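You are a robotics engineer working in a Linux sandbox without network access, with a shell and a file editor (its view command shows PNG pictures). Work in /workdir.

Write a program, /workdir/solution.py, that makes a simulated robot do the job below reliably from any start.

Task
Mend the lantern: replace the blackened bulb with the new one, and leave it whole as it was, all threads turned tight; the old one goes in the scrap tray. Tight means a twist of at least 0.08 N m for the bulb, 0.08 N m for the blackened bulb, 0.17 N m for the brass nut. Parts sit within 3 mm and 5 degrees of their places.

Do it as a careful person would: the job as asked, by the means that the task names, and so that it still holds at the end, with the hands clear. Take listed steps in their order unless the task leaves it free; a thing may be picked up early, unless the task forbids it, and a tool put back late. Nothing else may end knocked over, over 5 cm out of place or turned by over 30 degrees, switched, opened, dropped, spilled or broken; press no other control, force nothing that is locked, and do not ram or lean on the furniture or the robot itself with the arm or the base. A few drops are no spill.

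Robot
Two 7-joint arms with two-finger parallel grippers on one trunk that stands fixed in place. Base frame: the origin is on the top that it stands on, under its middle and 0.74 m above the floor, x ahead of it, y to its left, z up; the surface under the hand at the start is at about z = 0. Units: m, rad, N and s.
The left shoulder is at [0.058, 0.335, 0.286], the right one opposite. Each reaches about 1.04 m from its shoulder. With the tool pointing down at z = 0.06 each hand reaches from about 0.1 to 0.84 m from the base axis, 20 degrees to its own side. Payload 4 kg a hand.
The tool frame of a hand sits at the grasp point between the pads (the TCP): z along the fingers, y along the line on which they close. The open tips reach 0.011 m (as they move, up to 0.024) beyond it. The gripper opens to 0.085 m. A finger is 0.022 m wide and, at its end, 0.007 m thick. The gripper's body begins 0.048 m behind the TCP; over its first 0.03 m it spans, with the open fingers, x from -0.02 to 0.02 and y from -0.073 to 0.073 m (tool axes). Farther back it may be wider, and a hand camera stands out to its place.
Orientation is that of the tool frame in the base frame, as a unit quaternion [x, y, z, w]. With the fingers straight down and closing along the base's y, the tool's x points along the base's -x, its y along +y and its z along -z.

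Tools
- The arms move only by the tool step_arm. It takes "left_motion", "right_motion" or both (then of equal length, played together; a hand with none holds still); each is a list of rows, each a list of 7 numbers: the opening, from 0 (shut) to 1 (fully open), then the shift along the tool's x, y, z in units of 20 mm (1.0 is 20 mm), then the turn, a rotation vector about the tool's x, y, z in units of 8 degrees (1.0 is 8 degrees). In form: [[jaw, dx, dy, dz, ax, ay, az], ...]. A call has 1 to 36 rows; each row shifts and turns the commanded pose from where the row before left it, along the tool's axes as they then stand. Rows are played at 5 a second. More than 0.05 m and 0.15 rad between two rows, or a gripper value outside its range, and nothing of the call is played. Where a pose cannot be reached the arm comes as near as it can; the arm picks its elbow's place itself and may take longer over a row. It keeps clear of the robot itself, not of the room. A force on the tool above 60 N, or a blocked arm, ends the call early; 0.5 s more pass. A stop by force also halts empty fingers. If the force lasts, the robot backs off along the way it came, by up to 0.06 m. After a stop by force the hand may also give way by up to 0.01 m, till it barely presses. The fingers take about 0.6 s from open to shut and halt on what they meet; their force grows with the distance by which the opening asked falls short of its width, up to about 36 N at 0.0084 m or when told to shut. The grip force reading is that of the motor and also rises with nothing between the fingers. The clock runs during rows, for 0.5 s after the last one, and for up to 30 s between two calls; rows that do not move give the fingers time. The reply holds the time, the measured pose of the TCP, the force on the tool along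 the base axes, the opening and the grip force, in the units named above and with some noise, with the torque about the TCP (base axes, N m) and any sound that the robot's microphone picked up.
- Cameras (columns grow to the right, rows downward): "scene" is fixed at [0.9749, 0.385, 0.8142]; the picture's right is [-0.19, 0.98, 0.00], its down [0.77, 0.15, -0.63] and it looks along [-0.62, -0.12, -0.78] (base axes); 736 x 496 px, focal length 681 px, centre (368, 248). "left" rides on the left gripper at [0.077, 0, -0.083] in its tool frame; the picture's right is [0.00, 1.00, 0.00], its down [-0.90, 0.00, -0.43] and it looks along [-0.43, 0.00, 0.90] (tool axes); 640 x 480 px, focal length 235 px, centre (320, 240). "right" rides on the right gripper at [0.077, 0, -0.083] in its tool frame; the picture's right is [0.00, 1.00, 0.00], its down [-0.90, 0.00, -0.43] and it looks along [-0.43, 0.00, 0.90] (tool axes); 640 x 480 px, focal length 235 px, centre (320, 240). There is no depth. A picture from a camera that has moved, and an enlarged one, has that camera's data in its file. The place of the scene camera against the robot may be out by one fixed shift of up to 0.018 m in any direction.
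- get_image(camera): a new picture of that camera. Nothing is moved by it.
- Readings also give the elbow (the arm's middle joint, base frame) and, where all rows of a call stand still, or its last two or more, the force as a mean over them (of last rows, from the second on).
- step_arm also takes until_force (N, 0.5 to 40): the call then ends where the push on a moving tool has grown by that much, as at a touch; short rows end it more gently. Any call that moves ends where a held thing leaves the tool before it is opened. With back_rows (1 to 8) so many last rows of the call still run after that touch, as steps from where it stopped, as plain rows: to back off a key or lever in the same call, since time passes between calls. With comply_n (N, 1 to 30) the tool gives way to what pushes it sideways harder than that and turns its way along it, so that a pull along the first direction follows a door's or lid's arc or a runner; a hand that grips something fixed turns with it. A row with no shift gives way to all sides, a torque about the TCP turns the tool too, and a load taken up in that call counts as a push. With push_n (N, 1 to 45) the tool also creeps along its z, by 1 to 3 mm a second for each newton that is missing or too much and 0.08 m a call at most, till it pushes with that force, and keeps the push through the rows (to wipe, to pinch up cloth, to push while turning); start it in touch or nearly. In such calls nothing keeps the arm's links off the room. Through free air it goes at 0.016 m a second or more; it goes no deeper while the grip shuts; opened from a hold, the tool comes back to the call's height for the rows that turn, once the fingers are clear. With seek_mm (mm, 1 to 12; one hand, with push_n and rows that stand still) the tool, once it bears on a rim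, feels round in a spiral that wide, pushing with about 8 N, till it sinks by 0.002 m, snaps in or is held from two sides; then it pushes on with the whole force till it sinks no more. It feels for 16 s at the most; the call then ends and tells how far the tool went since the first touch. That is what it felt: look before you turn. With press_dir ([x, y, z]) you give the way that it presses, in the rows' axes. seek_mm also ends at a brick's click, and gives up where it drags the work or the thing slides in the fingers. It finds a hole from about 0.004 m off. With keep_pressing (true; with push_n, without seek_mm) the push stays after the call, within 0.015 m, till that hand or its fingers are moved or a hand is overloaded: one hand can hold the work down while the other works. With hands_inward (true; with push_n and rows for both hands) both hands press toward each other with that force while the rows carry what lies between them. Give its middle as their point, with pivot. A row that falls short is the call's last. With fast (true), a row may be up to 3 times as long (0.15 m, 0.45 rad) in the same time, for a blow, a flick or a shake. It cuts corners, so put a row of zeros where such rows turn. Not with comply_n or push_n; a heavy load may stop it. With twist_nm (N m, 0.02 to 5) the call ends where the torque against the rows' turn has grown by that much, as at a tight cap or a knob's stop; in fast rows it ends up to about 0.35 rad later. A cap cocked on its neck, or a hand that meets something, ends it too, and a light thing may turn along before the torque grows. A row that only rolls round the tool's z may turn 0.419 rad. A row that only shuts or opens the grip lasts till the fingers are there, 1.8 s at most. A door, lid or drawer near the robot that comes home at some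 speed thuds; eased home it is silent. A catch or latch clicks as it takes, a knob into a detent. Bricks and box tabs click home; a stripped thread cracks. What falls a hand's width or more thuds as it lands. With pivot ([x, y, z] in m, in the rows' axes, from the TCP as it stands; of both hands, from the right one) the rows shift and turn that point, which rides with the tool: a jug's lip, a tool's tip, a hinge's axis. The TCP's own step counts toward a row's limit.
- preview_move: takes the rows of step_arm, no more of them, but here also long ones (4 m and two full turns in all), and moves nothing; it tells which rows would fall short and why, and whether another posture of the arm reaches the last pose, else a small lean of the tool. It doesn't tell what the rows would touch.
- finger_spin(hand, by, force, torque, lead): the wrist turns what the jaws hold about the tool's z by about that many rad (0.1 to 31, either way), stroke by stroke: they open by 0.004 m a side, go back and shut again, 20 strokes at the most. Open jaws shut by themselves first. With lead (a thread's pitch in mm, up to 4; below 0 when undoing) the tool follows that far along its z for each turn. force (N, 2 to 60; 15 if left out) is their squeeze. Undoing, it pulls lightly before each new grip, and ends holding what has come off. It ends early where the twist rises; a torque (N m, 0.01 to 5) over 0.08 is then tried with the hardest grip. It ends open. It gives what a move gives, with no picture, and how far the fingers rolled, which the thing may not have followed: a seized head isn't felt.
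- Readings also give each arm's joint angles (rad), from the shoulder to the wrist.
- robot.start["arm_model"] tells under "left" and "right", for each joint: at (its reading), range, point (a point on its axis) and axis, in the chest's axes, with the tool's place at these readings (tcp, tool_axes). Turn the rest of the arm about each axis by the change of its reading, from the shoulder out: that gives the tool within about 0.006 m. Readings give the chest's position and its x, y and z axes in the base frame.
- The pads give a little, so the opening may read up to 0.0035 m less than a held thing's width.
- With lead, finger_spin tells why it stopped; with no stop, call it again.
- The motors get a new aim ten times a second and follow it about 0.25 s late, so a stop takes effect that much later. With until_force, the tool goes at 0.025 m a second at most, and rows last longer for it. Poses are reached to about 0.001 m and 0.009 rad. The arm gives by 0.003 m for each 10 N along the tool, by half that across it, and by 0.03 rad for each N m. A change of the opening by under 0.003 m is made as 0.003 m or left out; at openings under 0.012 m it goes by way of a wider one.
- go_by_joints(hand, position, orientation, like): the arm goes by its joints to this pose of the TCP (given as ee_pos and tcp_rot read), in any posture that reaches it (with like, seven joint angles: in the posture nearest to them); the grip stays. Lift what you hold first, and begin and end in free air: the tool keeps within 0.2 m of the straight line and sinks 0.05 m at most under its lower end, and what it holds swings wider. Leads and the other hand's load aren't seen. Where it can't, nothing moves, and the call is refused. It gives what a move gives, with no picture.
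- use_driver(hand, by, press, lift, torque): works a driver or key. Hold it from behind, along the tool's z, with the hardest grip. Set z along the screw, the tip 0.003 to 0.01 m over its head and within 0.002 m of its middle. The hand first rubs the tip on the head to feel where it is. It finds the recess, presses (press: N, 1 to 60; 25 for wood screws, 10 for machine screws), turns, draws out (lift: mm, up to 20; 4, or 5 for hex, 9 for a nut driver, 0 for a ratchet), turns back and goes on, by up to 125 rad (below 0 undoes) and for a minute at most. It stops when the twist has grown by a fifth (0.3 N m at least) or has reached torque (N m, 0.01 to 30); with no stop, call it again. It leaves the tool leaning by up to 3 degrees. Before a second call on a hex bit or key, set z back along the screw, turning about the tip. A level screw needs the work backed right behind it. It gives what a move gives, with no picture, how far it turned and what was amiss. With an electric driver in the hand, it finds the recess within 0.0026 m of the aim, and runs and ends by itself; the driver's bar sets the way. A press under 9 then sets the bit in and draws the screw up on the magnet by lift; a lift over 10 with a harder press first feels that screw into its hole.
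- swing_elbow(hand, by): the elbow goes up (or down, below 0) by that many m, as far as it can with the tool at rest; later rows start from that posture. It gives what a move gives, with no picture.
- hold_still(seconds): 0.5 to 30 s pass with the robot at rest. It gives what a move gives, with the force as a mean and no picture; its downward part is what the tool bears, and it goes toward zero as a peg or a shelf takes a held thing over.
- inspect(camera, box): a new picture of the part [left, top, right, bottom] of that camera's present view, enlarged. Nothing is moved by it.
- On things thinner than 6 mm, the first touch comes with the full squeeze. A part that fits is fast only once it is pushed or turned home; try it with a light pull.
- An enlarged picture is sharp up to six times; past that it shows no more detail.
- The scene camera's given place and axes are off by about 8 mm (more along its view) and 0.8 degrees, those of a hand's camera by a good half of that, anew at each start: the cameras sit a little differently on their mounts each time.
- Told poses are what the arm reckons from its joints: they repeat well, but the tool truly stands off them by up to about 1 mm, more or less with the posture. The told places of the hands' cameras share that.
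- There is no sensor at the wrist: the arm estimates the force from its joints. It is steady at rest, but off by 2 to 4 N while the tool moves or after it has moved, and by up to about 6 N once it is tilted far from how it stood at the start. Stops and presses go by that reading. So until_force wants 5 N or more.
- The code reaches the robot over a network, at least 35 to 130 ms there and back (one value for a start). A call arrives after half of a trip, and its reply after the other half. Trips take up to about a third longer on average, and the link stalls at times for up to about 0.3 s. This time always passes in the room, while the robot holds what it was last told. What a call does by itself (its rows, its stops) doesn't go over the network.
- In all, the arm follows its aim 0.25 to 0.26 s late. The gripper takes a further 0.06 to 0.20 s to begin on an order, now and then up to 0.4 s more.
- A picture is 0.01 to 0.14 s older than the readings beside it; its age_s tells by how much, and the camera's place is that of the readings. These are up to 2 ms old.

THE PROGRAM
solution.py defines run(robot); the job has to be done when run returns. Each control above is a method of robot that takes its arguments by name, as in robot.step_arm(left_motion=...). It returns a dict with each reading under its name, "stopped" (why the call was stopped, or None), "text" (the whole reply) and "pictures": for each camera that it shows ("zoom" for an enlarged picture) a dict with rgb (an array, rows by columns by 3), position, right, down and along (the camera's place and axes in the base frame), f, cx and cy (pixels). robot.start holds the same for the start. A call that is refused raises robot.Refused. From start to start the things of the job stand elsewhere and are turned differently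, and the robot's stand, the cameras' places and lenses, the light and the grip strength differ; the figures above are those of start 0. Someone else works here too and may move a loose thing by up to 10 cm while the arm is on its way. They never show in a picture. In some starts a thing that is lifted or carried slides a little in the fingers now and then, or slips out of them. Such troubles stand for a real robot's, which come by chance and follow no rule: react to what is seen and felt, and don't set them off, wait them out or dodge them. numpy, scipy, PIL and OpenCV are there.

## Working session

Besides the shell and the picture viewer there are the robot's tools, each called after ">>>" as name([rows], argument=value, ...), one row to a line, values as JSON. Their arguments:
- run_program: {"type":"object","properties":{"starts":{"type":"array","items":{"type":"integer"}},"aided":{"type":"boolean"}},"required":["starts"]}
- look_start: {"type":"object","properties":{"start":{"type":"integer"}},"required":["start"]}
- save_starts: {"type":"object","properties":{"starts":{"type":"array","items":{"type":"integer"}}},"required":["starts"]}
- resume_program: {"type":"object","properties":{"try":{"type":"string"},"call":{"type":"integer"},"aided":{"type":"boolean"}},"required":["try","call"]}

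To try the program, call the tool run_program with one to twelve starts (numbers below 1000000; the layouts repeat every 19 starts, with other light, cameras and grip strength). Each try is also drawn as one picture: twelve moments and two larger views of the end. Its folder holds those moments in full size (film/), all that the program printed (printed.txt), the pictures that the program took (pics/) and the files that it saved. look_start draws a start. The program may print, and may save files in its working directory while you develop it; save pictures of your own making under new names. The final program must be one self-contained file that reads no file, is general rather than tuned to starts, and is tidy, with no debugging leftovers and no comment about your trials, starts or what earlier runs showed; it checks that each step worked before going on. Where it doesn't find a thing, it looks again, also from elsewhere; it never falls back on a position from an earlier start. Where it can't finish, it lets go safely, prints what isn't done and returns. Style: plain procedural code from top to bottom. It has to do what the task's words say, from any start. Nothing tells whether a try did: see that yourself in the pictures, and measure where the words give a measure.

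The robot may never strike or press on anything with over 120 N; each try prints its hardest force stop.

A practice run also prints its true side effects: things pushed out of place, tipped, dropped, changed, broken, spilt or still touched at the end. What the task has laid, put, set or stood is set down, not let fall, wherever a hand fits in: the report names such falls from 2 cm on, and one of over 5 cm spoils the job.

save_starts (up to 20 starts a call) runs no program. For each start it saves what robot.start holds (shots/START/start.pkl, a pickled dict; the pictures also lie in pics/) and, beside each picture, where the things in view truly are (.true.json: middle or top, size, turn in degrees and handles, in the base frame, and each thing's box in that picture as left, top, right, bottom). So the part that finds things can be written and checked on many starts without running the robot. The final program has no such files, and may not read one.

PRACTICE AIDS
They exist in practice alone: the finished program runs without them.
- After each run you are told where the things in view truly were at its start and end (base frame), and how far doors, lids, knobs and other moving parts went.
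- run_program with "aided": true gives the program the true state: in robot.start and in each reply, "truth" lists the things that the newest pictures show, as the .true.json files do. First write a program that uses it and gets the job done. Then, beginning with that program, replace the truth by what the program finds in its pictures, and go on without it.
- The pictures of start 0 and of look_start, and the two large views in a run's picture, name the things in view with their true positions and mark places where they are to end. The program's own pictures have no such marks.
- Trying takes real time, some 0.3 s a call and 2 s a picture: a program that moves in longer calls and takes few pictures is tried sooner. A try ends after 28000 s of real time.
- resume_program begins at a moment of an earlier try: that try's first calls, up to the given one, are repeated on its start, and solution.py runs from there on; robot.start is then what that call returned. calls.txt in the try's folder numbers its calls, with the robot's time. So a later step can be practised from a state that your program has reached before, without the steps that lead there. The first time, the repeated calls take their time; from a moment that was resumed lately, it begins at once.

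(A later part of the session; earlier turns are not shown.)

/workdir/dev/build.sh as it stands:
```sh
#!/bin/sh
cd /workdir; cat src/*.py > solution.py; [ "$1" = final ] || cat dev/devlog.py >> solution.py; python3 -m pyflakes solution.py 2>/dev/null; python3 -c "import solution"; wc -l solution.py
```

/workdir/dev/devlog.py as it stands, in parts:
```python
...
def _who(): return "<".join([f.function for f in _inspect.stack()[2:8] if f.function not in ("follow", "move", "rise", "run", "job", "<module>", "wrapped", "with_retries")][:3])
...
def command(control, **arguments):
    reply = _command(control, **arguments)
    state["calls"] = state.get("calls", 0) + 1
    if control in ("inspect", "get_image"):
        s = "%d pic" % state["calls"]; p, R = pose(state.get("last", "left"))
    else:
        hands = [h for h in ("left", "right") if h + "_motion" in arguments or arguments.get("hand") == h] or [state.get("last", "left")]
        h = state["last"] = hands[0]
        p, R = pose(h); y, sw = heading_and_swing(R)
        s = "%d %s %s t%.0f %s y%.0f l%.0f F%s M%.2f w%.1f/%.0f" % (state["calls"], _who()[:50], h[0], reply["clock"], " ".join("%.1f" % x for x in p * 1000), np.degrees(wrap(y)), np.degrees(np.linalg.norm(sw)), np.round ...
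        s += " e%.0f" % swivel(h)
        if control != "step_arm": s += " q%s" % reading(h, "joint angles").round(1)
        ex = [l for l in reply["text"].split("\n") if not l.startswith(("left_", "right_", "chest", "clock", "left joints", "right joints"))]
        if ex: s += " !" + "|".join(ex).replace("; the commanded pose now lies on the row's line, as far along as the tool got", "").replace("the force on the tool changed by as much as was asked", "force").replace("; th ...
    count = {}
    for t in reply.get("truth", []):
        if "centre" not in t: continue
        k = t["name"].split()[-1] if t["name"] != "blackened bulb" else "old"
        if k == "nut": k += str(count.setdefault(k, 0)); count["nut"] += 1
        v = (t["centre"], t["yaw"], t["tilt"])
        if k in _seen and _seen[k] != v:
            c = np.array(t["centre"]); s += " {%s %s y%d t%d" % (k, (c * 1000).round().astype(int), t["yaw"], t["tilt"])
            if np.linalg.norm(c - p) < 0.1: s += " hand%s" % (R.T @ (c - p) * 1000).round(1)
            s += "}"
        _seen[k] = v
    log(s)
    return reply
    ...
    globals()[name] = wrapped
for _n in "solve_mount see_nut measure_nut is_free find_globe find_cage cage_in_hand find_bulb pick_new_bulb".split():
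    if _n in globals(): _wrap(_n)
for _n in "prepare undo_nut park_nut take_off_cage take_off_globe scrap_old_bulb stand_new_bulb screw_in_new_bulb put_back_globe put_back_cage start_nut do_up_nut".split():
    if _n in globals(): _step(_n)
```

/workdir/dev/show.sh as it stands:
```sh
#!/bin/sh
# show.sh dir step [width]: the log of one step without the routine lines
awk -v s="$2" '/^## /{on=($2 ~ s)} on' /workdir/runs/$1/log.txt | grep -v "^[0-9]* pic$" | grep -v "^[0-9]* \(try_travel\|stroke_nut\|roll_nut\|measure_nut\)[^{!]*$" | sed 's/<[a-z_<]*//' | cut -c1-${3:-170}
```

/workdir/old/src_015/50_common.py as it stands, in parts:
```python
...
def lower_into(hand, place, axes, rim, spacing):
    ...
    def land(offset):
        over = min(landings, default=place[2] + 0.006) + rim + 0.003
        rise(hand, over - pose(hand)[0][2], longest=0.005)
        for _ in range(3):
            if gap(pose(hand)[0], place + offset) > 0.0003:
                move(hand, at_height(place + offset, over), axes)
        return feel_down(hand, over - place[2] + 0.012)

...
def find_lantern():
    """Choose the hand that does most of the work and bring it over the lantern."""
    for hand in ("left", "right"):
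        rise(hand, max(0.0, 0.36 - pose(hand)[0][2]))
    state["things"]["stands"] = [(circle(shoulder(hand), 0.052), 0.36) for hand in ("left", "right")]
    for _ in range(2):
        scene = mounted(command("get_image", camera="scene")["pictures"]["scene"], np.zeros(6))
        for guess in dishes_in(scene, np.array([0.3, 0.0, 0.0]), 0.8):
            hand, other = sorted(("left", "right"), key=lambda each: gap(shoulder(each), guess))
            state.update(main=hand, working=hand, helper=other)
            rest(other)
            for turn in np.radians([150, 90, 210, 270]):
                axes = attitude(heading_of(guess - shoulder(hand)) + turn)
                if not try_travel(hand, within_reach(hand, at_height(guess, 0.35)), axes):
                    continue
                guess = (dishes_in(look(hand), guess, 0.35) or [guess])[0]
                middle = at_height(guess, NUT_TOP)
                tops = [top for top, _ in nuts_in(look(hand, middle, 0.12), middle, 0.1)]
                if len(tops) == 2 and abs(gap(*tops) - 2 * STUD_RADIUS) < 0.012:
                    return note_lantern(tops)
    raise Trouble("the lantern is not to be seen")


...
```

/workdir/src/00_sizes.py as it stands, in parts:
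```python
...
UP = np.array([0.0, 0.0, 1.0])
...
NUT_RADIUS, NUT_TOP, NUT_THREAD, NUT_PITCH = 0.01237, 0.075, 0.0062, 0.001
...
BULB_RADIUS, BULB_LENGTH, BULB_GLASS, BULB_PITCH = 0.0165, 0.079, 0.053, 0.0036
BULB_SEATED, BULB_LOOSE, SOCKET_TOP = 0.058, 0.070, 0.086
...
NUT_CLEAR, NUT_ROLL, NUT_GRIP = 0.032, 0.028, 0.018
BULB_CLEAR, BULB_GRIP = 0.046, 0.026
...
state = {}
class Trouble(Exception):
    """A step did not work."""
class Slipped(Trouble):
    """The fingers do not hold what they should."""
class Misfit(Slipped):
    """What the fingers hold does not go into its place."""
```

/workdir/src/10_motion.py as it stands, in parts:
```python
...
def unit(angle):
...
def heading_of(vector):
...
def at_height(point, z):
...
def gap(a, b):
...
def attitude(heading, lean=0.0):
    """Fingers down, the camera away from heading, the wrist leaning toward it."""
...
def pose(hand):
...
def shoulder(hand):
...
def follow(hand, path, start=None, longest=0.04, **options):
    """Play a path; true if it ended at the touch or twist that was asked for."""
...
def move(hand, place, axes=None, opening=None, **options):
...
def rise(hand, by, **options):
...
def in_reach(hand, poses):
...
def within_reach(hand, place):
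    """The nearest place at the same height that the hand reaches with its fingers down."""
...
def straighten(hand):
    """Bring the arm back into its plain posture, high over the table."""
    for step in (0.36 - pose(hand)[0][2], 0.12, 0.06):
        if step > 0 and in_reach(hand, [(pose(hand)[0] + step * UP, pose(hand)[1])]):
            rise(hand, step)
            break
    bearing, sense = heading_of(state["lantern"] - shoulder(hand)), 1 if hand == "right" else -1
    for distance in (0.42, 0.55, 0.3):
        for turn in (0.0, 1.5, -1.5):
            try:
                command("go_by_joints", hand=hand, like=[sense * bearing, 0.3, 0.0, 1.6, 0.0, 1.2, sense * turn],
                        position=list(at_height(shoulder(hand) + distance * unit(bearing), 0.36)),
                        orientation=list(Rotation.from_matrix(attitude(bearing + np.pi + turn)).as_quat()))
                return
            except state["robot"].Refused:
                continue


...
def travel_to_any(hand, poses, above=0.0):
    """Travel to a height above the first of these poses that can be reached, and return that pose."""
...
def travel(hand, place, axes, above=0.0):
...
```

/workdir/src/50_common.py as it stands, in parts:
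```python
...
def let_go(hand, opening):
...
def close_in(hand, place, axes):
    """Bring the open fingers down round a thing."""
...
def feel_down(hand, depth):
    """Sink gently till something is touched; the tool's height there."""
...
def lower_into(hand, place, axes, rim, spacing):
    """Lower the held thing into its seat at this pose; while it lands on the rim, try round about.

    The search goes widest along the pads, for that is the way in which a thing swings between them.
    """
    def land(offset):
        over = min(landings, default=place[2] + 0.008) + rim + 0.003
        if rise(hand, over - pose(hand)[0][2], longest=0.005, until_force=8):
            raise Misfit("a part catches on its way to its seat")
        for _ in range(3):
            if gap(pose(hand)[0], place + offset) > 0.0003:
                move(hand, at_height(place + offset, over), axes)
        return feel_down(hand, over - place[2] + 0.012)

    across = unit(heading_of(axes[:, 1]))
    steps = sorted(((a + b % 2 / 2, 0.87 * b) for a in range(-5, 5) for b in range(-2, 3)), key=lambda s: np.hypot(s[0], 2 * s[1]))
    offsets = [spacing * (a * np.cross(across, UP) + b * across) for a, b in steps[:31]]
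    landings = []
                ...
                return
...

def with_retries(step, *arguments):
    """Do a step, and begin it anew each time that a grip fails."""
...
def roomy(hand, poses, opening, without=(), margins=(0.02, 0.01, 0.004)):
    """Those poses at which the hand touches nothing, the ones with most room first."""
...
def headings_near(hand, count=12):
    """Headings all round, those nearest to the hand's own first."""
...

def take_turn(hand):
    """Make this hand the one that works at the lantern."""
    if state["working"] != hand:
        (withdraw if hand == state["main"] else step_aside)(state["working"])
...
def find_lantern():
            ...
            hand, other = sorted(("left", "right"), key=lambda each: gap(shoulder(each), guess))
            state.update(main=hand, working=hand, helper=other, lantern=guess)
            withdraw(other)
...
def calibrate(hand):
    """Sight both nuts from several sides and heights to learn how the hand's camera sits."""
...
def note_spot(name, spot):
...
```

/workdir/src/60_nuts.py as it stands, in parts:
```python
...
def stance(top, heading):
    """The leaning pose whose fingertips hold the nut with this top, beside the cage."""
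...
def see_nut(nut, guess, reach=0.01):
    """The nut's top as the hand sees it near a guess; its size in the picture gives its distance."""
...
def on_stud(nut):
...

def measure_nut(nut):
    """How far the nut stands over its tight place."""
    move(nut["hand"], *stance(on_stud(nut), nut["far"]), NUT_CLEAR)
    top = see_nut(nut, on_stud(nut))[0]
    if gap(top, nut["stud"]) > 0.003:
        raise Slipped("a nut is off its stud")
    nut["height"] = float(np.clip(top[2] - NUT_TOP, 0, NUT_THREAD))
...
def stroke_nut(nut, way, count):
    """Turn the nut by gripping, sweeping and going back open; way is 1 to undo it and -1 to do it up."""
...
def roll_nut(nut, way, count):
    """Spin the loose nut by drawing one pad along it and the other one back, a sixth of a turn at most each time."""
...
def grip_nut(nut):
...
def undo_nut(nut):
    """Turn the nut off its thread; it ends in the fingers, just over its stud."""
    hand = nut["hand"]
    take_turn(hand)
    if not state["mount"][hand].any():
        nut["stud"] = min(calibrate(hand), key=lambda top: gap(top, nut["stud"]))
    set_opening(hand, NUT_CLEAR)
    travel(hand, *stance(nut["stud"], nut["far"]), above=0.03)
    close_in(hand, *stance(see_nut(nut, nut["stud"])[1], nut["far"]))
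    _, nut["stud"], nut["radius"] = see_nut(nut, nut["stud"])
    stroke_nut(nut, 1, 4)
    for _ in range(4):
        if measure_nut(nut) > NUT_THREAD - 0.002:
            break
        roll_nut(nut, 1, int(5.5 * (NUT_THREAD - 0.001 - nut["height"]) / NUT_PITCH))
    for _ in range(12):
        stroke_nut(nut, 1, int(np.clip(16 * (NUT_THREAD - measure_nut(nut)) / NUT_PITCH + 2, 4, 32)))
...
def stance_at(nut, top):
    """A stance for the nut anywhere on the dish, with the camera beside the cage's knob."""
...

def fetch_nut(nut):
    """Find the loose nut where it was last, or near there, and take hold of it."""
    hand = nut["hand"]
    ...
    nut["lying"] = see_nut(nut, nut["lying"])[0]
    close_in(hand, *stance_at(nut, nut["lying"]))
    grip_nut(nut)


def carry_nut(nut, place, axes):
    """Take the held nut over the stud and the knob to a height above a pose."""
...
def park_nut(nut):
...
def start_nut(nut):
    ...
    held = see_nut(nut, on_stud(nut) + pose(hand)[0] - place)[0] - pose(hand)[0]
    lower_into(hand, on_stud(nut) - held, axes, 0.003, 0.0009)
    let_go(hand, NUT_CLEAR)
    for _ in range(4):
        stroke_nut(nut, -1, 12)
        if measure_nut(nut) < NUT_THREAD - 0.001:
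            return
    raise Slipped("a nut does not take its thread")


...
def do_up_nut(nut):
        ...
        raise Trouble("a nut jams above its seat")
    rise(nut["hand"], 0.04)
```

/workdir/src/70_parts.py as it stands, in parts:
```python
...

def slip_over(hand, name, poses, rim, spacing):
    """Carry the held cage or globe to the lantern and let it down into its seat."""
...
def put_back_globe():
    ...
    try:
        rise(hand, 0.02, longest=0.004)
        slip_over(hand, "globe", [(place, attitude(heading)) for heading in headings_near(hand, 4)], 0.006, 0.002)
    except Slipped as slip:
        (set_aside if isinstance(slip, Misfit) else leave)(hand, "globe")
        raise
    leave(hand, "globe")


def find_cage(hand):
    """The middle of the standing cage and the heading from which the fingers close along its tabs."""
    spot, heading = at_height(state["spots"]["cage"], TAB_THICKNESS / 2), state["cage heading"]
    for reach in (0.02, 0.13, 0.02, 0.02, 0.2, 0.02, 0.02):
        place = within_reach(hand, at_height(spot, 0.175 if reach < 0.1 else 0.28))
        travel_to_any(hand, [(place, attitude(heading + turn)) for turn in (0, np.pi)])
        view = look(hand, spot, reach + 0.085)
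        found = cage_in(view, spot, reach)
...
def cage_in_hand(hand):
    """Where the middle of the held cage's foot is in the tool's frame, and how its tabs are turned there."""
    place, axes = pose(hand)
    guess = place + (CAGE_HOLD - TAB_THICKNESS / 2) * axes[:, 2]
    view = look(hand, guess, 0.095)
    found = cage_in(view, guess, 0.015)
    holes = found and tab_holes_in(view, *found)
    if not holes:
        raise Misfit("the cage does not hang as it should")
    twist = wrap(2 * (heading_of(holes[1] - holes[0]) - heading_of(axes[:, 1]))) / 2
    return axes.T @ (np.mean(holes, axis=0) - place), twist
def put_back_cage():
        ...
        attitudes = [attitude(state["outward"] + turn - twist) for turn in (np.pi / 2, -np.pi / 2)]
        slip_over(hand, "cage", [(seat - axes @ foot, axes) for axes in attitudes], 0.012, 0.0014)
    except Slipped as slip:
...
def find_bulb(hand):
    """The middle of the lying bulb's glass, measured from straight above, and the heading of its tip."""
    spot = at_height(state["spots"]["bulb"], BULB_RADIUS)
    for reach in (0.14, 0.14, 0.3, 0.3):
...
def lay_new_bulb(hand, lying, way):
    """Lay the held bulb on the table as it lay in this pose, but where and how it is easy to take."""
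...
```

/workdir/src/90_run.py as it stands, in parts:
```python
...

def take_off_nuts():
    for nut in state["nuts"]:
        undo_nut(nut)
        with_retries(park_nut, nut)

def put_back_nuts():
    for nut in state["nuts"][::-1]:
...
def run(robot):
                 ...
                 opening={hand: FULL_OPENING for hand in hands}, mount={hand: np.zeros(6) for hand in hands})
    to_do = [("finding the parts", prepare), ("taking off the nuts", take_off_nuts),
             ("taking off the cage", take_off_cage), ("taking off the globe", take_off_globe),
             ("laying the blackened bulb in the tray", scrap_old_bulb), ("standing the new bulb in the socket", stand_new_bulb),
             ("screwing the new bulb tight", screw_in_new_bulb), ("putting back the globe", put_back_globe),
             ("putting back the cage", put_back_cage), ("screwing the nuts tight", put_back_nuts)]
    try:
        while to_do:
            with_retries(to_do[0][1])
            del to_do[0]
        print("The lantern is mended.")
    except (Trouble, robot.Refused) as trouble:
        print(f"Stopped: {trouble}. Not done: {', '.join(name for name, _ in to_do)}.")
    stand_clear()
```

```bash
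cd /workdir; python3 - <<'E'
import sys; sys.path.insert(0,'dev'); from ed import *
M='10_motion.py'; C='50_common.py'; N='60_nuts.py'; P='70_parts.py'; S='00_sizes.py'; R='90_run.py'
sub(M,'''    for step in (0.36 - pose(hand)[0][2], 0.12, 0.06):
        if step > 0 and in_reach(hand, [(pose(hand)[0] + step * UP, pose(hand)[1])]):
            rise(hand, step)
            break
    bearing, sense = heading_of(state["lantern"] - shoulder(hand)), 1 if hand == "right" else -1
''','''    place, axes = pose(hand)
    way_up = [(place + 0.06 * UP, axes), (within_reach(hand, at_height(place, 0.36)), axes)]
    if place[2] < 0.3:
        if not in_reach(hand, way_up):
            return
        follow(hand, [(*each, state["opening"][hand]) for each in way_up])
    bearing, sense = heading_of(state.get("lantern", place) - shoulder(hand)), 1 if hand == "right" else -1
''')
sub(C,'helper=other, lantern=guess)','helper=other)')
sub(C,'''        if rise(hand, over - pose(hand)[0][2], longest=0.005, until_force=8):
            raise Misfit("a part catches on its way to its seat")
''','''        rise(hand, over - pose(hand)[0][2], longest=0.005)
''')
sub(C,'''    across = unit(heading_of(axes[:, 1]))
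''','''    if move(hand, place + (rim + 0.011) * UP, axes, until_force=8):
        raise Misfit("a part catches on the way to its seat")
    across = unit(heading_of(axes[:, 1]))
''')
fn(P,'slip_over','')
sub(P,'''        slip_over(hand, "globe", [(place, attitude(heading)) for heading in headings_near(hand, 4)], 0.006, 0.002)''',
'''        poses = [(place, attitude(heading)) for heading in headings_near(hand, 4)]
        lower_into(hand, *travel_to_any(hand, poses, above=0.115), 0.006, 0.002)''')
sub(P,'''        slip_over(hand, "cage", [(seat - axes @ foot, axes) for axes in attitudes], 0.012, 0.0014)''',
'''        lower_into(hand, *travel_to_any(hand, [(seat - axes @ foot, axes) for axes in attitudes], above=0.125), 0.012, 0.0014)''')
sub(P,'''    try:
        try:
            rise(hand, 0.02, longest=0.004)
            if abs(lean) > np.radians(65):
                raise Misfit("the new bulb has to be laid where it is easier to take")
            place, axes = travel_to_any(hand, roomy(hand, poses, BULB_CLEAR, ["lantern"]), above=0.045)
            lower_into(hand, place, axes, SOCKET_TOP - BULB_LOOSE, 0.002)
        except Misfit:
            lay_new_bulb(hand, lying, way)
            raise
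    except Slipped:
        if "bulb" not in state["spots"]:
            note_spot("bulb", pose(hand)[0])
        raise
''','''    rise(hand, 0.02, longest=0.004)
    try:
        if abs(lean) > np.radians(65):
            raise Misfit("the new bulb has to be laid where it is easier to take")
        place, axes = travel_to_any(hand, roomy(hand, poses, BULB_CLEAR, ["lantern"]), above=0.045)
        lower_into(hand, place, axes, SOCKET_TOP - BULB_LOOSE, 0.002)
    except Misfit:
        lay_new_bulb(hand, lying, way)
        raise
''')
sub(P,'''    spot = at_height(state["spots"]["bulb"], BULB_RADIUS)''','''    spot = at_height(state["spots"].get("bulb", pose(hand)[0]), BULB_RADIUS)''')
fn(N,'undo_nut','''
def reach_round_nut(nut):
    """Bring the open fingers down round the nut on its stud."""
    hand = nut["hand"]
    let_go(hand, NUT_CLEAR)
    travel(hand, *stance(on_stud(nut), nut["far"]), above=0.03)
    close_in(hand, *stance(see_nut(nut, on_stud(nut))[1], nut["far"]))


def undo_nut(nut):
    """Turn the nut off its thread; it ends in the fingers just over its stud, or lies loose there."""
    hand = nut["hand"]
    if not state["mount"][hand].any():
        nut["stud"] = min(calibrate(hand), key=lambda top: gap(top, nut["stud"]))
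    reach_round_nut(nut)
    if nut["height"] == 0:
        _, nut["stud"], nut["radius"] = see_nut(nut, nut["stud"])
    stroke_nut(nut, 1, 4)
    for _ in range(4):
        if measure_nut(nut) > NUT_THREAD - 0.002:
            break
        roll_nut(nut, 1, int(5.5 * (NUT_THREAD - 0.001 - nut["height"]) / NUT_PITCH))
    for _ in range(12):
        stroke_nut(nut, 1, int(np.clip(16 * (NUT_THREAD - nut["height"]) / NUT_PITCH + 2, 4, 32)))
        nut["lying"] = on_stud(nut)
        measure_nut(nut)
        move(hand, *stance(on_stud(nut), nut["far"]))
        grip_nut(nut)
        if lifts_off(nut):
            return
    raise Trouble("a nut does not come off")
''')
sub(N,'''    for _ in range(4):
        if measure_nut(nut) > NUT_THREAD - 0.002:
            break
        roll_nut(nut, 1, int(5.5 * (NUT_THREAD - 0.001 - nut["height"]) / NUT_PITCH))
''','''    measure_nut(nut)
    for _ in range(4):
        if nut["height"] < NUT_THREAD - 0.002:
            roll_nut(nut, 1, int(5.5 * (NUT_THREAD - 0.001 - nut["height"]) / NUT_PITCH))
            measure_nut(nut)
''')
fn(N,'is_free','''
def lifts_off(nut):
    """Pull lightly at the held nut; if it is still on its thread, let it go."""
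    hand = nut["hand"]
    start = pose(hand)[0]
    if not rise(hand, 0.005, longest=0.0013, until_force=8) and pose(hand)[0][2] > start[2] + 0.003:
        return True
    let_go(hand, NUT_CLEAR)
    del nut["lying"]
    return False
''')
sub(N,'''    close_in(hand, *stance_at(nut, nut["lying"]))
    grip_nut(nut)
''','''    close_in(hand, *stance_at(nut, nut["lying"]))
    grip_nut(nut)
    if gap(nut["lying"], nut["stud"]) < 0.003 and not lifts_off(nut):
        raise Slipped("a nut is on its thread")
''')
sub(N,'''    hand = nut["hand"]
    if not nut.pop("held", False):
        fetch_nut(nut)
    carry_nut(nut, *stance_at(nut, nut["waiting"]))
    rise(hand, -0.01)
    feel_down(hand, 0.022)
''','''    """Lay the held nut on the dish."""
    hand = nut["hand"]
    carry_nut(nut, *stance_at(nut, nut["waiting"]))
    feel_down(hand, 0.032)
''')
sub(N,'''    take_turn(hand)
    fetch_nut(nut)
''','''    fetch_nut(nut)
''')
sub(N,'''    lower_into(hand, on_stud(nut) - held, axes, 0.003, 0.0009)
''','''    try:
        lower_into(hand, on_stud(nut) - held, axes, 0.003, 0.0009)
    except Misfit:
        park_nut(nut)
        raise
''')
sub(N,'''        if measure_nut(nut) < NUT_THREAD - 0.001:
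            return
''','''        if measure_nut(nut) < NUT_THREAD - 0.001:
            del nut["lying"]
            return
''')
sub(N,'''    rise(nut["hand"], 0.04)
''','''    rise(nut["hand"], 0.04)


def take_off_nut(index):
    nut = state["nuts"][index]
    take_turn(nut["hand"])
    (fetch_nut if "lying" in nut else undo_nut)(nut)
    park_nut(nut)


def put_back_nut(index):
    nut = state["nuts"][index]
    take_turn(nut["hand"])
    (start_nut if "lying" in nut else reach_round_nut)(nut)
    do_up_nut(nut)
''')
fn(R,'take_off_nuts','');fn(R,'put_back_nuts','')
sub(R,'''    to_do = [("finding the parts", prepare), ("taking off the nuts", take_off_nuts),
             ("taking off the cage", take_off_cage), ("taking off the globe", take_off_globe),
             ("laying the blackened bulb in the tray", scrap_old_bulb), ("standing the new bulb in the socket", stand_new_bulb),
             ("screwing the new bulb tight", screw_in_new_bulb), ("putting back the globe", put_back_globe),
             ("putting back the cage", put_back_cage), ("screwing the nuts tight", put_back_nuts)]
''','''    to_do = [("finding the parts", prepare),
             ("taking off the near nut", take_off_nut, 0),
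             ("taking off the far nut", take_off_nut, 1),
             ("taking off the cage", take_off_cage),
             ("taking off the globe", take_off_globe),
             ("laying the blackened bulb in the tray", scrap_old_bulb),
             ("standing the new bulb in the socket", stand_new_bulb),
             ("screwing the new bulb tight", screw_in_new_bulb),
             ("putting back the globe", put_back_globe),
             ("putting back the cage", put_back_cage),
             ("screwing the far nut tight", put_back_nut, 1),
             ("screwing the near nut tight", put_back_nut, 0)]
''')
sub(R,'with_retries(to_do[0][1])','with_retries(*to_do[0][1:])')
sub(R,"name for name, _ in to_do","step[0] for step in to_do")
s=open('dev/devlog.py').read()
s=s.replace("measure_nut is_free","measure_nut lifts_off spin_bulb").replace("prepare undo_nut park_nut take_off_cage","prepare take_off_nut put_back_nut take_off_cage").replace(" start_nut do_up_nut\"","\"")
s=s.replace('''if control != "step_arm": s +=''','''if control != "step_arm" or _who().startswith("try_travel"): s +=''')
open('dev/devlog.py','w').write(s)
E
dev/build.sh; sed -n '/^def undo_nut/,/^def stance_at/p' src/60_nuts.py; tail -3 dev/devlog.py | cut -c1-250
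```

```text
1524 solution.py
def undo_nut(nut):
    """Turn the nut off its thread; it ends in the fingers just over its stud, or lies loose there."""
    hand = nut["hand"]
    if not state["mount"][hand].any():
        nut["stud"] = min(calibrate(hand), key=lambda top: gap(top, nut["stud"]))
    reach_round_nut(nut)
    if nut["height"] == 0:
        _, nut["stud"], nut["radius"] = see_nut(nut, nut["stud"])
    stroke_nut(nut, 1, 4)
    measure_nut(nut)
    for _ in range(4):
        if nut["height"] < NUT_THREAD - 0.002:
            roll_nut(nut, 1, int(5.5 * (NUT_THREAD - 0.001 - nut["height"]) / NUT_PITCH))
            measure_nut(nut)
    for _ in range(12):
        stroke_nut(nut, 1, int(np.clip(16 * (NUT_THREAD - nut["height"]) / NUT_PITCH + 2, 4, 32)))
        nut["lying"] = on_stud(nut)
        measure_nut(nut)
        move(hand, *stance(on_stud(nut), nut["far"]))
        grip_nut(nut)
        if lifts_off(nut):
            return
    raise Trouble("a nut does not come off")


def stance_at(nut, top):
    if _n in globals(): _wrap(_n)
for _n in "prepare take_off_nut put_back_nut take_off_cage take_off_globe scrap_old_bulb stand_new_bulb screw_in_new_bulb put_back_globe put_back_cage".split():
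    if _n in globals(): _step(_n)
```

>>> run_program(starts=[1,3,4,5,6,7,8,10,13,14,15,18], aided=true)

```text
start 1: the program ran to its end; ended at 685 s after 289 calls; force stops 0; side effects: none; picture: runs/021_start1/film.png
truly, at the start (base frame, m): glass globe middle [0.247, -0.389, 0.103], turned -45.0 degrees; wire cage middle [0.247, -0.389, 0.12], turned -45.0 degrees; bulb middle [0.363, -0.708, 0.016], turned -67.0 degrees; brass nut middle [0.201, -0.342, 0.067], turned -45.0 degrees; brass nut middle [0.294, -0.436, 0.067], turned -45.0 degrees; blackened bulb middle [0.247, -0.389, 0.098], turned -45.0 degrees; scrap tray top [0.439, -0.519, 0.004], turned 121.0 degrees; scrap tray middle [0.439, -0.519, 0.015], turned -59.0 degrees; bulb block middle [0.291, -0.6, 0.012], turned -41.0 degrees; leaflet middle [0.56, -0.22, 0.133], turned -41.0 degrees
truly, at the end (base frame, m): glass globe middle [0.127, -0.035, 0.047], turned -45.0 degrees; wire cage middle [0.562, -0.709, 0.064], turned -45.0 degrees; bulb middle [0.245, -0.39, 0.113], turned -122.0 degrees; brass nut middle [0.236, -0.316, 0.064], turned 163.0 degrees; brass nut middle [0.256, -0.462, 0.064], turned -157.0 degrees; blackened bulb middle [0.436, -0.536, 0.021], turned 166.0 degrees; scrap tray top [0.439, -0.519, 0.004], turned 121.0 degrees; bulb block middle [0.291, -0.6, 0.012], turned -41.0 degrees; scrap tray middle [0.439, -0.519, 0.015], turned -59.0 degrees
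Trying again: the right hand felt nothing under it.
Stopped: the new bulb is not to be seen. Not done: standing the new bulb in the socket, screwing the new bulb tight, putting back the globe, putting back the cage, screwing the far nut tight, screwing the near nut tight.

start 3: the program ran to its end; ended at 7 s after 4 calls; force stops 0; side effects: none; picture: runs/021_start3/film.png
truly, at the start (base frame, m): glass globe middle [0.247, -0.389, 0.103], turned -45.0 degrees; wire cage middle [0.247, -0.389, 0.12], turned -45.0 degrees; bulb middle [0.311, -0.692, 0.016], turned -134.0 degrees; brass nut middle [0.201, -0.342, 0.067], turned -45.0 degrees; brass nut middle [0.294, -0.436, 0.067], turned -45.0 degrees; blackened bulb middle [0.247, -0.389, 0.098], turned -45.0 degrees; scrap tray top [0.525, -0.533, 0.004], turned 103.0 degrees; leaflet middle [0.406, -0.124, 0.133], turned -38.0 degrees; scrap tray middle [0.525, -0.533, 0.015], turned -77.0 degrees; bulb block middle [0.38, -0.641, 0.012], turned -50.0 degrees
truly, at the end (base frame, m): glass globe middle [0.247, -0.389, 0.103], turned -45.0 degrees; wire cage middle [0.247, -0.389, 0.12], turned -45.0 degrees; bulb middle [0.311, -0.692, 0.016], turned -134.0 degrees; brass nut middle [0.201, -0.342, 0.067], turned -45.0 degrees; brass nut middle [0.294, -0.436, 0.067], turned -45.0 degrees; blackened bulb middle [0.247, -0.389, 0.098], turned -45.0 degrees; scrap tray top [0.525, -0.533, 0.004], turned 103.0 degrees; scrap tray middle [0.525, -0.533, 0.015], turned -77.0 degrees; bulb block middle [0.38, -0.641, 0.012], turned -50.0 degrees; leaflet middle [0.406, -0.124, 0.133], turned -38.0 degrees
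Stopped: the left hand fell short of its path. Not done: finding the parts, taking off the near nut, taking off the far nut, taking off the cage, taking off the globe, laying the blackened bulb in the tray, standing the new bulb in the socket, screwing the new bulb tight, putting back the globe, putting back the cage, screwing the far nut tight, screwing the near nut tight.

start 4: the program ran to its end; ended at 1345 s after 613 calls; force stops 0; side effects: none; picture: runs/021_start4/film.png
truly, at the start (base frame, m): glass globe middle [0.247, -0.389, 0.103], turned -45.0 degrees; wire cage middle [0.247, -0.389, 0.12], turned -45.0 degrees; bulb middle [0.425, -0.669, 0.016], turned -6.0 degrees; brass nut middle [0.201, -0.342, 0.067], turned -45.0 degrees; brass nut middle [0.294, -0.436, 0.067], turned -45.0 degrees; blackened bulb middle [0.247, -0.389, 0.098], turned -45.0 degrees; scrap tray top [0.463, -0.517, 0.004], turned 140.0 degrees; leaflet middle [0.418, -0.147, 0.133], turned -56.0 degrees; scrap tray middle [0.463, -0.517, 0.015], turned -40.0 degrees; bulb block middle [0.299, -0.57, 0.012], turned -82.0 degrees
truly, at the end (base frame, m): glass globe middle [0.248, -0.389, 0.103], turned -45.0 degrees; wire cage middle [0.248, -0.389, 0.12], turned -45.0 degrees; bulb middle [0.247, -0.389, 0.098], turned 55.0 degrees; brass nut middle [0.201, -0.342, 0.067], turned 94.0 degrees; brass nut middle [0.294, -0.436, 0.067], turned -12.0 degrees; blackened bulb middle [0.465, -0.538, 0.021], turned -175.0 degrees; scrap tray top [0.463, -0.517, 0.004], turned 140.0 degrees; bulb block middle [0.299, -0.57, 0.012], turned -82.0 degrees; leaflet middle [0.418, -0.147, 0.133], turned -56.0 degrees
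The lantern is mended.

start 5: the program ran to its end; ended at 1172 s after 517 calls; force stops 0; side effects: none; picture: runs/021_start5/film.png
truly, at the start (base frame, m): glass globe middle [0.247, -0.389, 0.103], turned -45.0 degrees; wire cage middle [0.247, -0.389, 0.12], turned -45.0 degrees; bulb middle [0.383, -0.488, 0.016], turned -91.0 degrees; brass nut middle [0.201, -0.342, 0.067], turned -45.0 degrees; brass nut middle [0.294, -0.436, 0.067], turned -45.0 degrees; blackened bulb middle [0.247, -0.389, 0.098], turned -45.0 degrees; scrap tray top [0.527, -0.559, 0.004], turned 139.0 degrees; leaflet middle [0.346, -0.12, 0.133], turned -51.0 degrees; scrap tray middle [0.527, -0.559, 0.015], turned -41.0 degrees; bulb block middle [0.234, -0.609, 0.012], turned -45.0 degrees
truly, at the end (base frame, m): glass globe middle [0.248, -0.388, 0.103], turned -44.0 degrees; wire cage middle [0.248, -0.389, 0.12], turned -45.0 degrees; bulb middle [0.247, -0.389, 0.098], turned -111.0 degrees; brass nut middle [0.201, -0.342, 0.067], turned 146.0 degrees; brass nut middle [0.294, -0.436, 0.067], turned 95.0 degrees; blackened bulb middle [0.523, -0.536, 0.021], turned 4.0 degrees; scrap tray top [0.527, -0.559, 0.004], turned 139.0 degrees; bulb block middle [0.234, -0.609, 0.012], turned -45.0 degrees; leaflet middle [0.346, -0.12, 0.133], turned -51.0 degrees; scrap tray middle [0.527, -0.559, 0.015], turned -41.0 degrees
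The lantern is mended.

start 6: the program ran to its end; ended at 1242 s after 527 calls; force stops 0; side effects: none; picture: runs/021_start6/film.png
truly, at the start (base frame, m): glass globe middle [0.389, 0.248, 0.103], turned 45.0 degrees; wire cage middle [0.389, 0.248, 0.12], turned 45.0 degrees; bulb middle [0.61, 0.212, 0.016], turned -99.0 degrees; brass nut middle [0.342, 0.201, 0.067], turned 45.0 degrees; brass nut middle [0.436, 0.294, 0.067], turned 45.0 degrees; blackened bulb middle [0.389, 0.248, 0.098], turned 45.0 degrees; scrap tray top [0.515, 0.459, 0.004], turned -150.0 degrees; leaflet middle [0.253, 0.561, 0.133], turned 55.0 degrees; scrap tray middle [0.515, 0.459, 0.015], turned 30.0 degrees; bulb block middle [0.651, 0.395, 0.012], turned 68.0 degrees
truly, at the end (base frame, m): glass globe middle [0.388, 0.247, 0.103], turned 45.0 degrees; wire cage middle [0.389, 0.248, 0.12], turned 45.0 degrees; bulb middle [0.389, 0.248, 0.098], turned -74.0 degrees; brass nut middle [0.342, 0.201, 0.067], turned 166.0 degrees; brass nut middle [0.436, 0.294, 0.067], turned 149.0 degrees; blackened bulb middle [0.525, 0.446, 0.021], turned 51.0 degrees; scrap tray top [0.515, 0.459, 0.004], turned -150.0 degrees; leaflet middle [0.253, 0.561, 0.133], turned 55.0 degrees; scrap tray middle [0.515, 0.459, 0.015], turned 30.0 degrees
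Trying again: the new bulb has to be laid where it is easier to take.
Trying again: the new bulb has been moved.
The lantern is mended.

start 7: the program ran to its end; ended at 1220 s after 530 calls; force stops 0; side effects: none; picture: runs/021_start7/film.png
truly, at the start (base frame, m): glass globe middle [0.247, -0.389, 0.103], turned -45.0 degrees; wire cage middle [0.247, -0.389, 0.12], turned -45.0 degrees; bulb middle [0.229, -0.595, 0.016], turned 74.0 degrees; brass nut middle [0.201, -0.342, 0.067], turned -45.0 degrees; brass nut middle [0.294, -0.436, 0.067], turned -45.0 degrees; blackened bulb middle [0.247, -0.389, 0.098], turned -45.0 degrees; scrap tray top [0.523, -0.555, 0.004], turned 142.0 degrees; bulb block middle [0.392, -0.625, 0.012], turned -27.0 degrees; scrap tray middle [0.523, -0.555, 0.015], turned -38.0 degrees; leaflet middle [0.477, -0.215, 0.133], turned -53.0 degrees
truly, at the end (base frame, m): glass globe middle [0.248, -0.388, 0.103], turned -45.0 degrees; wire cage middle [0.248, -0.389, 0.12], turned -45.0 degrees; bulb middle [0.247, -0.389, 0.098], turned -142.0 degrees; brass nut middle [0.201, -0.342, 0.067], turned 127.0 degrees; brass nut middle [0.294, -0.436, 0.067], turned -170.0 degrees; blackened bulb middle [0.513, -0.558, 0.021], turned 123.0 degrees; scrap tray top [0.523, -0.555, 0.004], turned 142.0 degrees; bulb block middle [0.392, -0.625, 0.012], turned -27.0 degrees; scrap tray middle [0.523, -0.555, 0.015], turned -38.0 degrees
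The lantern is mended.

start 8: the program ran to its end; ended at 1303 s after 560 calls; force stops 0; side effects: none; picture: runs/021_start8/film.png
truly, at the start (base frame, m): glass globe middle [0.247, -0.389, 0.103], turned -45.0 degrees; wire cage middle [0.247, -0.389, 0.12], turned -45.0 degrees; bulb middle [0.276, -0.586, 0.016], turned 62.0 degrees; brass nut middle [0.201, -0.342, 0.067], turned -45.0 degrees; brass nut middle [0.294, -0.436, 0.067], turned -45.0 degrees; blackened bulb middle [0.247, -0.389, 0.098], turned -45.0 degrees; scrap tray top [0.521, -0.462, 0.004], turned 111.0 degrees; leaflet middle [0.38, -0.1, 0.133], turned -50.0 degrees; scrap tray middle [0.521, -0.462, 0.015], turned -69.0 degrees; bulb block middle [0.342, -0.681, 0.012], turned -43.0 degrees
truly, at the end (base frame, m): glass globe middle [0.248, -0.389, 0.103], turned -46.0 degrees; wire cage middle [0.248, -0.389, 0.12], turned -45.0 degrees; brass nut middle [0.201, -0.342, 0.067], turned 149.0 degrees; blackened bulb middle [0.508, -0.476, 0.021], turned 131.0 degrees; scrap tray top [0.521, -0.462, 0.004], turned 111.0 degrees; bulb block middle [0.342, -0.681, 0.012], turned -43.0 degrees; leaflet middle [0.38, -0.1, 0.133], turned -50.0 degrees
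Trying again: the new bulb has to be laid where it is easier to take.
The lantern is mended.

start 10: the program ran to its end; ended at 1297 s after 531 calls; force stops 0; side effects: none; picture: runs/021_start10/film.png
truly, at the start (base frame, m): glass globe middle [0.247, -0.389, 0.103], turned -45.0 degrees; wire cage middle [0.247, -0.389, 0.12], turned -45.0 degrees; bulb middle [0.209, -0.601, 0.016], turned -66.0 degrees; brass nut middle [0.201, -0.342, 0.067], turned -45.0 degrees; brass nut middle [0.294, -0.436, 0.067], turned -45.0 degrees; blackened bulb middle [0.247, -0.389, 0.098], turned -45.0 degrees; scrap tray top [0.512, -0.569, 0.004], turned 140.0 degrees; leaflet middle [0.508, -0.195, 0.133], turned -33.0 degrees; scrap tray middle [0.512, -0.569, 0.015], turned -40.0 degrees; bulb block middle [0.381, -0.65, 0.012], turned -32.0 degrees
truly, at the end (base frame, m): glass globe middle [0.248, -0.389, 0.103], turned -45.0 degrees; wire cage middle [0.248, -0.388, 0.12], turned -45.0 degrees; bulb middle [0.247, -0.389, 0.098], turned -131.0 degrees; brass nut middle [0.201, -0.342, 0.067], turned 113.0 degrees; brass nut middle [0.294, -0.436, 0.067], turned 104.0 degrees; blackened bulb middle [0.522, -0.55, 0.02], turned 4.0 degrees; scrap tray top [0.512, -0.569, 0.004], turned 140.0 degrees; bulb block middle [0.381, -0.65, 0.012], turned -32.0 degrees; scrap tray middle [0.512, -0.569, 0.015], turned -40.0 degrees
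The lantern is mended.

start 13: the program ran to its end; ended at 1298 s after 608 calls; force stops 0; side effects: none; picture: runs/021_start13/film.png
truly, at the start (base frame, m): glass globe middle [0.247, -0.389, 0.103], turned -45.0 degrees; wire cage middle [0.247, -0.389, 0.12], turned -45.0 degrees; bulb middle [0.291, -0.592, 0.016], turned -20.0 degrees; brass nut middle [0.201, -0.342, 0.067], turned -45.0 degrees; brass nut middle [0.294, -0.436, 0.067], turned -45.0 degrees; blackened bulb middle [0.247, -0.389, 0.098], turned -45.0 degrees; scrap tray top [0.469, -0.53, 0.004], turned -72.0 degrees; scrap tray middle [0.469, -0.53, 0.015], turned 108.0 degrees; leaflet middle [0.547, -0.232, 0.133], turned -37.0 degrees; bulb block middle [0.367, -0.638, 0.012], turned -58.0 degrees
truly, at the end (base frame, m): glass globe middle [0.247, -0.389, 0.103], turned -40.0 degrees; wire cage middle [0.248, -0.39, 0.12], turned -45.0 degrees; bulb middle [0.247, -0.389, 0.098], turned 165.0 degrees; brass nut middle [0.201, -0.342, 0.067], turned -20.0 degrees; brass nut middle [0.294, -0.436, 0.067], turned -6.0 degrees; blackened bulb middle [0.475, -0.513, 0.02], turned 15.0 degrees; scrap tray top [0.469, -0.53, 0.004], turned -72.0 degrees; bulb block middle [0.367, -0.638, 0.012], turned -58.0 degrees; scrap tray middle [0.469, -0.53, 0.015], turned 108.0 degrees
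Trying again: the new bulb has to be laid where it is easier to take.
Trying again: the new bulb has to be laid where it is easier to take.
Trying again: the new bulb has to be laid where it is easier to take.
Trying again: the new bulb has been moved.
The lantern is mended.

start 14: the program ran to its end; ended at 1201 s after 517 calls; force stops 0; side effects: none; picture: runs/021_start14/film.png
truly, at the start (base frame, m): glass globe middle [0.247, -0.389, 0.103], turned -45.0 degrees; wire cage middle [0.247, -0.389, 0.12], turned -45.0 degrees; bulb middle [0.377, -0.521, 0.016], turned 101.0 degrees; brass nut middle [0.201, -0.342, 0.067], turned -45.0 degrees; brass nut middle [0.294, -0.436, 0.067], turned -45.0 degrees; blackened bulb middle [0.247, -0.389, 0.098], turned -45.0 degrees; scrap tray top [0.542, -0.496, 0.004], turned 131.0 degrees; leaflet middle [0.389, -0.169, 0.133], turned -29.0 degrees; scrap tray middle [0.542, -0.496, 0.015], turned -49.0 degrees; bulb block middle [0.308, -0.631, 0.012], turned -55.0 degrees
truly, at the end (base frame, m): glass globe middle [0.248, -0.389, 0.103], turned -45.0 degrees; wire cage middle [0.247, -0.39, 0.12], turned -45.0 degrees; bulb middle [0.247, -0.389, 0.098], turned -150.0 degrees; brass nut middle [0.201, -0.342, 0.067], turned 59.0 degrees; brass nut middle [0.294, -0.436, 0.067], turned 9.0 degrees; blackened bulb middle [0.546, -0.486, 0.021], turned -30.0 degrees; scrap tray top [0.542, -0.495, 0.004], turned 131.0 degrees; bulb block middle [0.308, -0.631, 0.012], turned -55.0 degrees; leaflet middle [0.388, -0.168, 0.133], turned -29.0 degrees
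The lantern is mended.

start 15: the program ran to its end; ended at 1362 s after 644 calls; force stops 0; side effects: none; picture: runs/021_start15/film.png
truly, at the start (base frame, m): glass globe middle [0.247, -0.389, 0.103], turned -45.0 degrees; wire cage middle [0.247, -0.389, 0.12], turned -45.0 degrees; bulb middle [0.203, -0.575, 0.016], turned -179.0 degrees; brass nut middle [0.201, -0.342, 0.067], turned -45.0 degrees; brass nut middle [0.294, -0.436, 0.067], turned -45.0 degrees; blackened bulb middle [0.247, -0.389, 0.098], turned -45.0 degrees; scrap tray top [0.443, -0.472, 0.004], turned 134.0 degrees; bulb block middle [0.399, -0.633, 0.012], turned -55.0 degrees; scrap tray middle [0.443, -0.472, 0.015], turned -46.0 degrees; leaflet middle [0.487, -0.21, 0.133], turned -54.0 degrees
truly, at the end (base frame, m): glass globe middle [0.247, -0.39, 0.103], turned -45.0 degrees; wire cage middle [0.248, -0.389, 0.12], turned -45.0 degrees; bulb middle [0.247, -0.389, 0.098], turned 76.0 degrees; brass nut middle [0.201, -0.342, 0.067], turned 110.0 degrees; brass nut middle [0.294, -0.436, 0.067], turned 44.0 degrees; blackened bulb middle [0.432, -0.476, 0.02], turned -26.0 degrees; scrap tray top [0.443, -0.472, 0.004], turned 134.0 degrees; bulb block middle [0.399, -0.633, 0.012], turned -55.0 degrees
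Trying again: the left hand lost what it held.
Trying again: a nut is on its thread.
The lantern is mended.

start 18: the program ran to its end; ended at 1467 s after 733 calls; force stops 0; side effects: none; picture: runs/021_start18/film.png
truly, at the start (base frame, m): glass globe middle [0.247, -0.389, 0.103], turned -45.0 degrees; wire cage middle [0.247, -0.389, 0.12], turned -45.0 degrees; bulb middle [0.356, -0.714, 0.016], turned -104.0 degrees; brass nut middle [0.201, -0.342, 0.067], turned -45.0 degrees; brass nut middle [0.294, -0.436, 0.067], turned -45.0 degrees; blackened bulb middle [0.247, -0.389, 0.098], turned -45.0 degrees; scrap tray top [0.449, -0.522, 0.004], turned 136.0 degrees; bulb block middle [0.319, -0.625, 0.012], turned -28.0 degrees; scrap tray middle [0.449, -0.522, 0.015], turned -44.0 degrees; leaflet middle [0.52, -0.254, 0.133], turned -38.0 degrees
truly, at the end (base frame, m): glass globe middle [0.248, -0.388, 0.103], turned -42.0 degrees; wire cage middle [0.248, -0.389, 0.12], turned -45.0 degrees; bulb middle [0.247, -0.389, 0.098], turned 78.0 degrees; brass nut middle [0.201, -0.342, 0.067], turned 41.0 degrees; brass nut middle [0.294, -0.436, 0.067], turned 61.0 degrees; blackened bulb middle [0.46, -0.511, 0.02], turned -63.0 degrees; scrap tray top [0.449, -0.522, 0.004], turned 136.0 degrees; bulb block middle [0.319, -0.625, 0.012], turned -28.0 degrees; scrap tray middle [0.449, -0.522, 0.015], turned -44.0 degrees
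Trying again: the right hand came down on something.
Trying again: a part does not go into its seat.
The lantern is mended.
```

```bash
cd /workdir; cat > dev/sh2.sh <<'E'
#!/bin/sh
# sh2.sh dir step [width]: compact view
/workdir/dev/show.sh $1 "$2" 400 | sed 's/F\[[^]]*\] M[-0-9.]* //; s/ q\[[^]]*\]//; s/ (\(left\|right\) hand)//; s/no reach.*(row/no reach (row/' | cut -c1-${3:-150}
E
chmod +x dev/sh2.sh
grep -h "leant\|sound\|heard\|blocked" runs/021_start*/log.txt | cut -c1-220 | head; for d in runs/021_start*; do echo -n "$(basename $d): straighten $(grep -c '^[0-9]* straighten.*q\[' $d/log.txt) swing $(grep -c '^[0-9]* mind_post' $d/log.txt) noreach $(grep -c 'no reach' $d/log.txt) maxe $(grep -o ' e-\?[0-9]*' $d/log.txt | tr -d ' e-' | sort -n | tail -1); "; done; echo; cat runs/021_start3/log.txt | cut -c1-250 | head -3; dev/sh2.sh 021_start1 stand_new 170 | head -30
```

```text
238 scrap_old_bulb r t596 558.3 -473.8 58.5 y60 l53 F[ 2 -1  0] M-0.10 w32.4/21 e30 !the right forearm leant on something, up to 29 N {old [ 546 -496   39] y-30 t52 hand[-0.2  0.3 32. ]}
239 set_opening<let_go<scrap_old_bulb r t597 558.6 -474.3 58.6 y60 l53 F[ 1 -1  1] M-0.06 w46.0/0 e30 !the right forearm leant on something, up to 33 N {old [ 546 -486   21] y-30 t91 hand[-20.1   5.8  35.7]} {tray [ 542 
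240 scrap_old_bulb r t598 553.6 -473.5 109.6 y61 l54 F[ 2 -1 -1] M-0.17 w46.0/0 e30 !the right forearm leant on something, up to 28 N {leaflet [ 388 -168  133] y-29 t0}
246 scrap_old_bulb r t635 471.3 -510.5 52.7 y26 l54 F[1 1 2] M0.25 w32.5/26 e29 !the right wrist leant on something, up to 16 N|row 10 (right hand): force {old [ 449 -521   34] y-60 t55 hand[-0.6  0.4 30.9]} {leaflet [ 5
021_start1: straighten 1 swing 5 noreach 2 maxe 105; 021_start10: straighten 1 swing 8 noreach 0 maxe 103; 021_start13: straighten 1 swing 6 noreach 0 maxe 103; 021_start14: straighten 1 swing 3 noreach 0 maxe 103; 021_start15: straighten 1 swing 4 noreach 0 maxe 93; 021_start18: straighten 2 swing 3 noreach 8 maxe 102; 021_start3: straighten 0 swing 0 noreach 0 maxe 15; 021_start4: straighten 2 swing 4 noreach 0 maxe 102; 021_start5: straighten 1 swing 3 noreach 0 maxe 103; 021_start6: straighten 0 swing 7 noreach 2 maxe 70; 021_start7: straighten 1 swing 8 noreach 0 maxe 103; 021_start8: straighten 2 swing 5 noreach 0 maxe 104; 
## prepare at call 0 t0
1 find_lantern<prepare l t1 535.1 -91.4 345.9 y0 l0 F[ 0  2 -1] M0.07 w85.1/0 e13 !left hand out of reach, approached as far as the arm can: row 3 (row 3: joint 6 at its end (1 is at the shoulder); short by 0.014 m and 0.0 rad)
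  RAISE prepare Trouble('the left hand fell short of its path') ['find_lantern', 'rise', 'move', 'follow']
## stand_new_bulb at call 243 t630
244 set_opening r t631 419.1 -593.4 199.8 y-104 l0 w46.0/0 e2
  = find_bulb ([ 0.354  -0.7118  0.0165], 0.53396)
255 close_in r t645 359.9 -706.2 72.1 y28 l36 w46.0/0 e77
256 close_in r t647 359.1 -705.8 31.3 y27 l36 w46.0/0 e76
257 set_opening r t648 359.2 -705.7 31.5 y27 l36 w32.8/33 e76
  = pick_new_bulb ([ 0.0406 -0.      0.0466], [-0.8204  0.     -0.5718])
258 stand_new_bulb r t650 359.6 -705.5 51.9 y27 l36 w32.8/33 e76 {bulb [ 363 -708   37] y-67 t91 hand[-10.1  -1.2  11.7]}
259 mind_posture r t654 359.3 -705.5 51.8 y27 l36 w32.8/33 e14 !right hand out of reach, approached as far as the arm can: row 1
261 try_travel r t654 358.7 -705.2 73.1 y27 l36 w32.8/32 e14 {bulb [ 362 -708   58] y-67 t91 hand[-10.1  -1.4  12. ]}
262 try_travel r t658 235.5 -398.4 186.8 y47 l55 w32.8/33 e-19 {bulb [ 246 -387  187] y-113 t179 hand[-9.   0.  12.6]}
263 try_travel r t659 236.2 -400.1 174.6 y48 l55 w32.8/33 e-20 {bulb [ 247 -389  175] y-113 t178 hand[-9.3 -0.5 12.4]}
264 lower_into r t660 236.2 -399.5 156.6 y47 l55 w32.8/33 e-21 {bulb [ 247 -389  157] y-113 t178 hand[-8.9 -0.8 12.1]}
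265 land r t661 236.2 -399.6 156.7 y47 l55 w32.8/33 e-21
266 land r t662 235.2 -400.0 157.5 y47 l55 w32.8/33 e-21 {bulb [ 246 -389  158] y-113 t179 hand[-9.2 -0.5 12.4]}
267 land r t662 235.9 -398.7 157.3 y47 l55 w32.8/34 e-21 {bulb [ 247 -388  158] y-113 t179 hand[-9.4 -0.9 12.2]}
268 land r t663 235.9 -400.1 157.0 y47 l55 w32.8/34 e-21 {bulb [ 247 -389  158] y-113 t178 hand[-9.7 -0.6 12.3]}
269 feel_down r t668 235.2 -399.9 117.5 y47 l55 w32.8/33 e-23 {bulb [ 246 -389  118] y-113 t178 hand[-9.1 -0.6 12.3]}
  RAISE stand_new_bulb Slipped('the right hand felt nothing under it') ['stand_new_bulb', 'lower_into', 'land', 'feel_down']
270 _run_code r t669 235.2 -400.0 117.6 y47 l55 w32.8/33 e-23
## stand_new_bulb at call 270 t669
271 set_opening r t670 235.2 -400.0 117.6 y47 l55 w46.4/0 e-23 {bulb [ 240 -387  113] y-114 t158 hand[-3.5  5.3 13.2]}
272 no reach (row 3: joint 4 at its end (1 is at the shoulder); short by 0.008 m and 0.087 rad; another posture of the arm reaches the last pose)
273 no reach (row 9: joint 4, 7 at its end (1 is at the shoulder); short by 0.004 m and 0.279 rad; another posture of the arm reaches the last pose)
275 try_travel r t672 235.3 -400.0 144.1 y47 l55 w46.4/0 e-22 {bulb [ 242 -388  113] y-114 t164 hand[17.9  3.  28.7]}
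276 try_travel r t675 309.0 -376.8 200.8 y17 l0 w46.4/0 e-3 {bulb [ 245 -390  113] y-122 t171}
  RAISE find_bulb Trouble('the new bulb is not to be seen')
  RAISE pick_new_bulb Trouble('the new bulb is not to be seen')
  RAISE stand_new_bulb Trouble('the new bulb is not to be seen') ['wrapped', 'pick_new_bulb', 'wrapped', 'find_bulb']
287 set_opening r t680 309.0 -377.3 329.5 y17 l0 w58.4/0 e9
```

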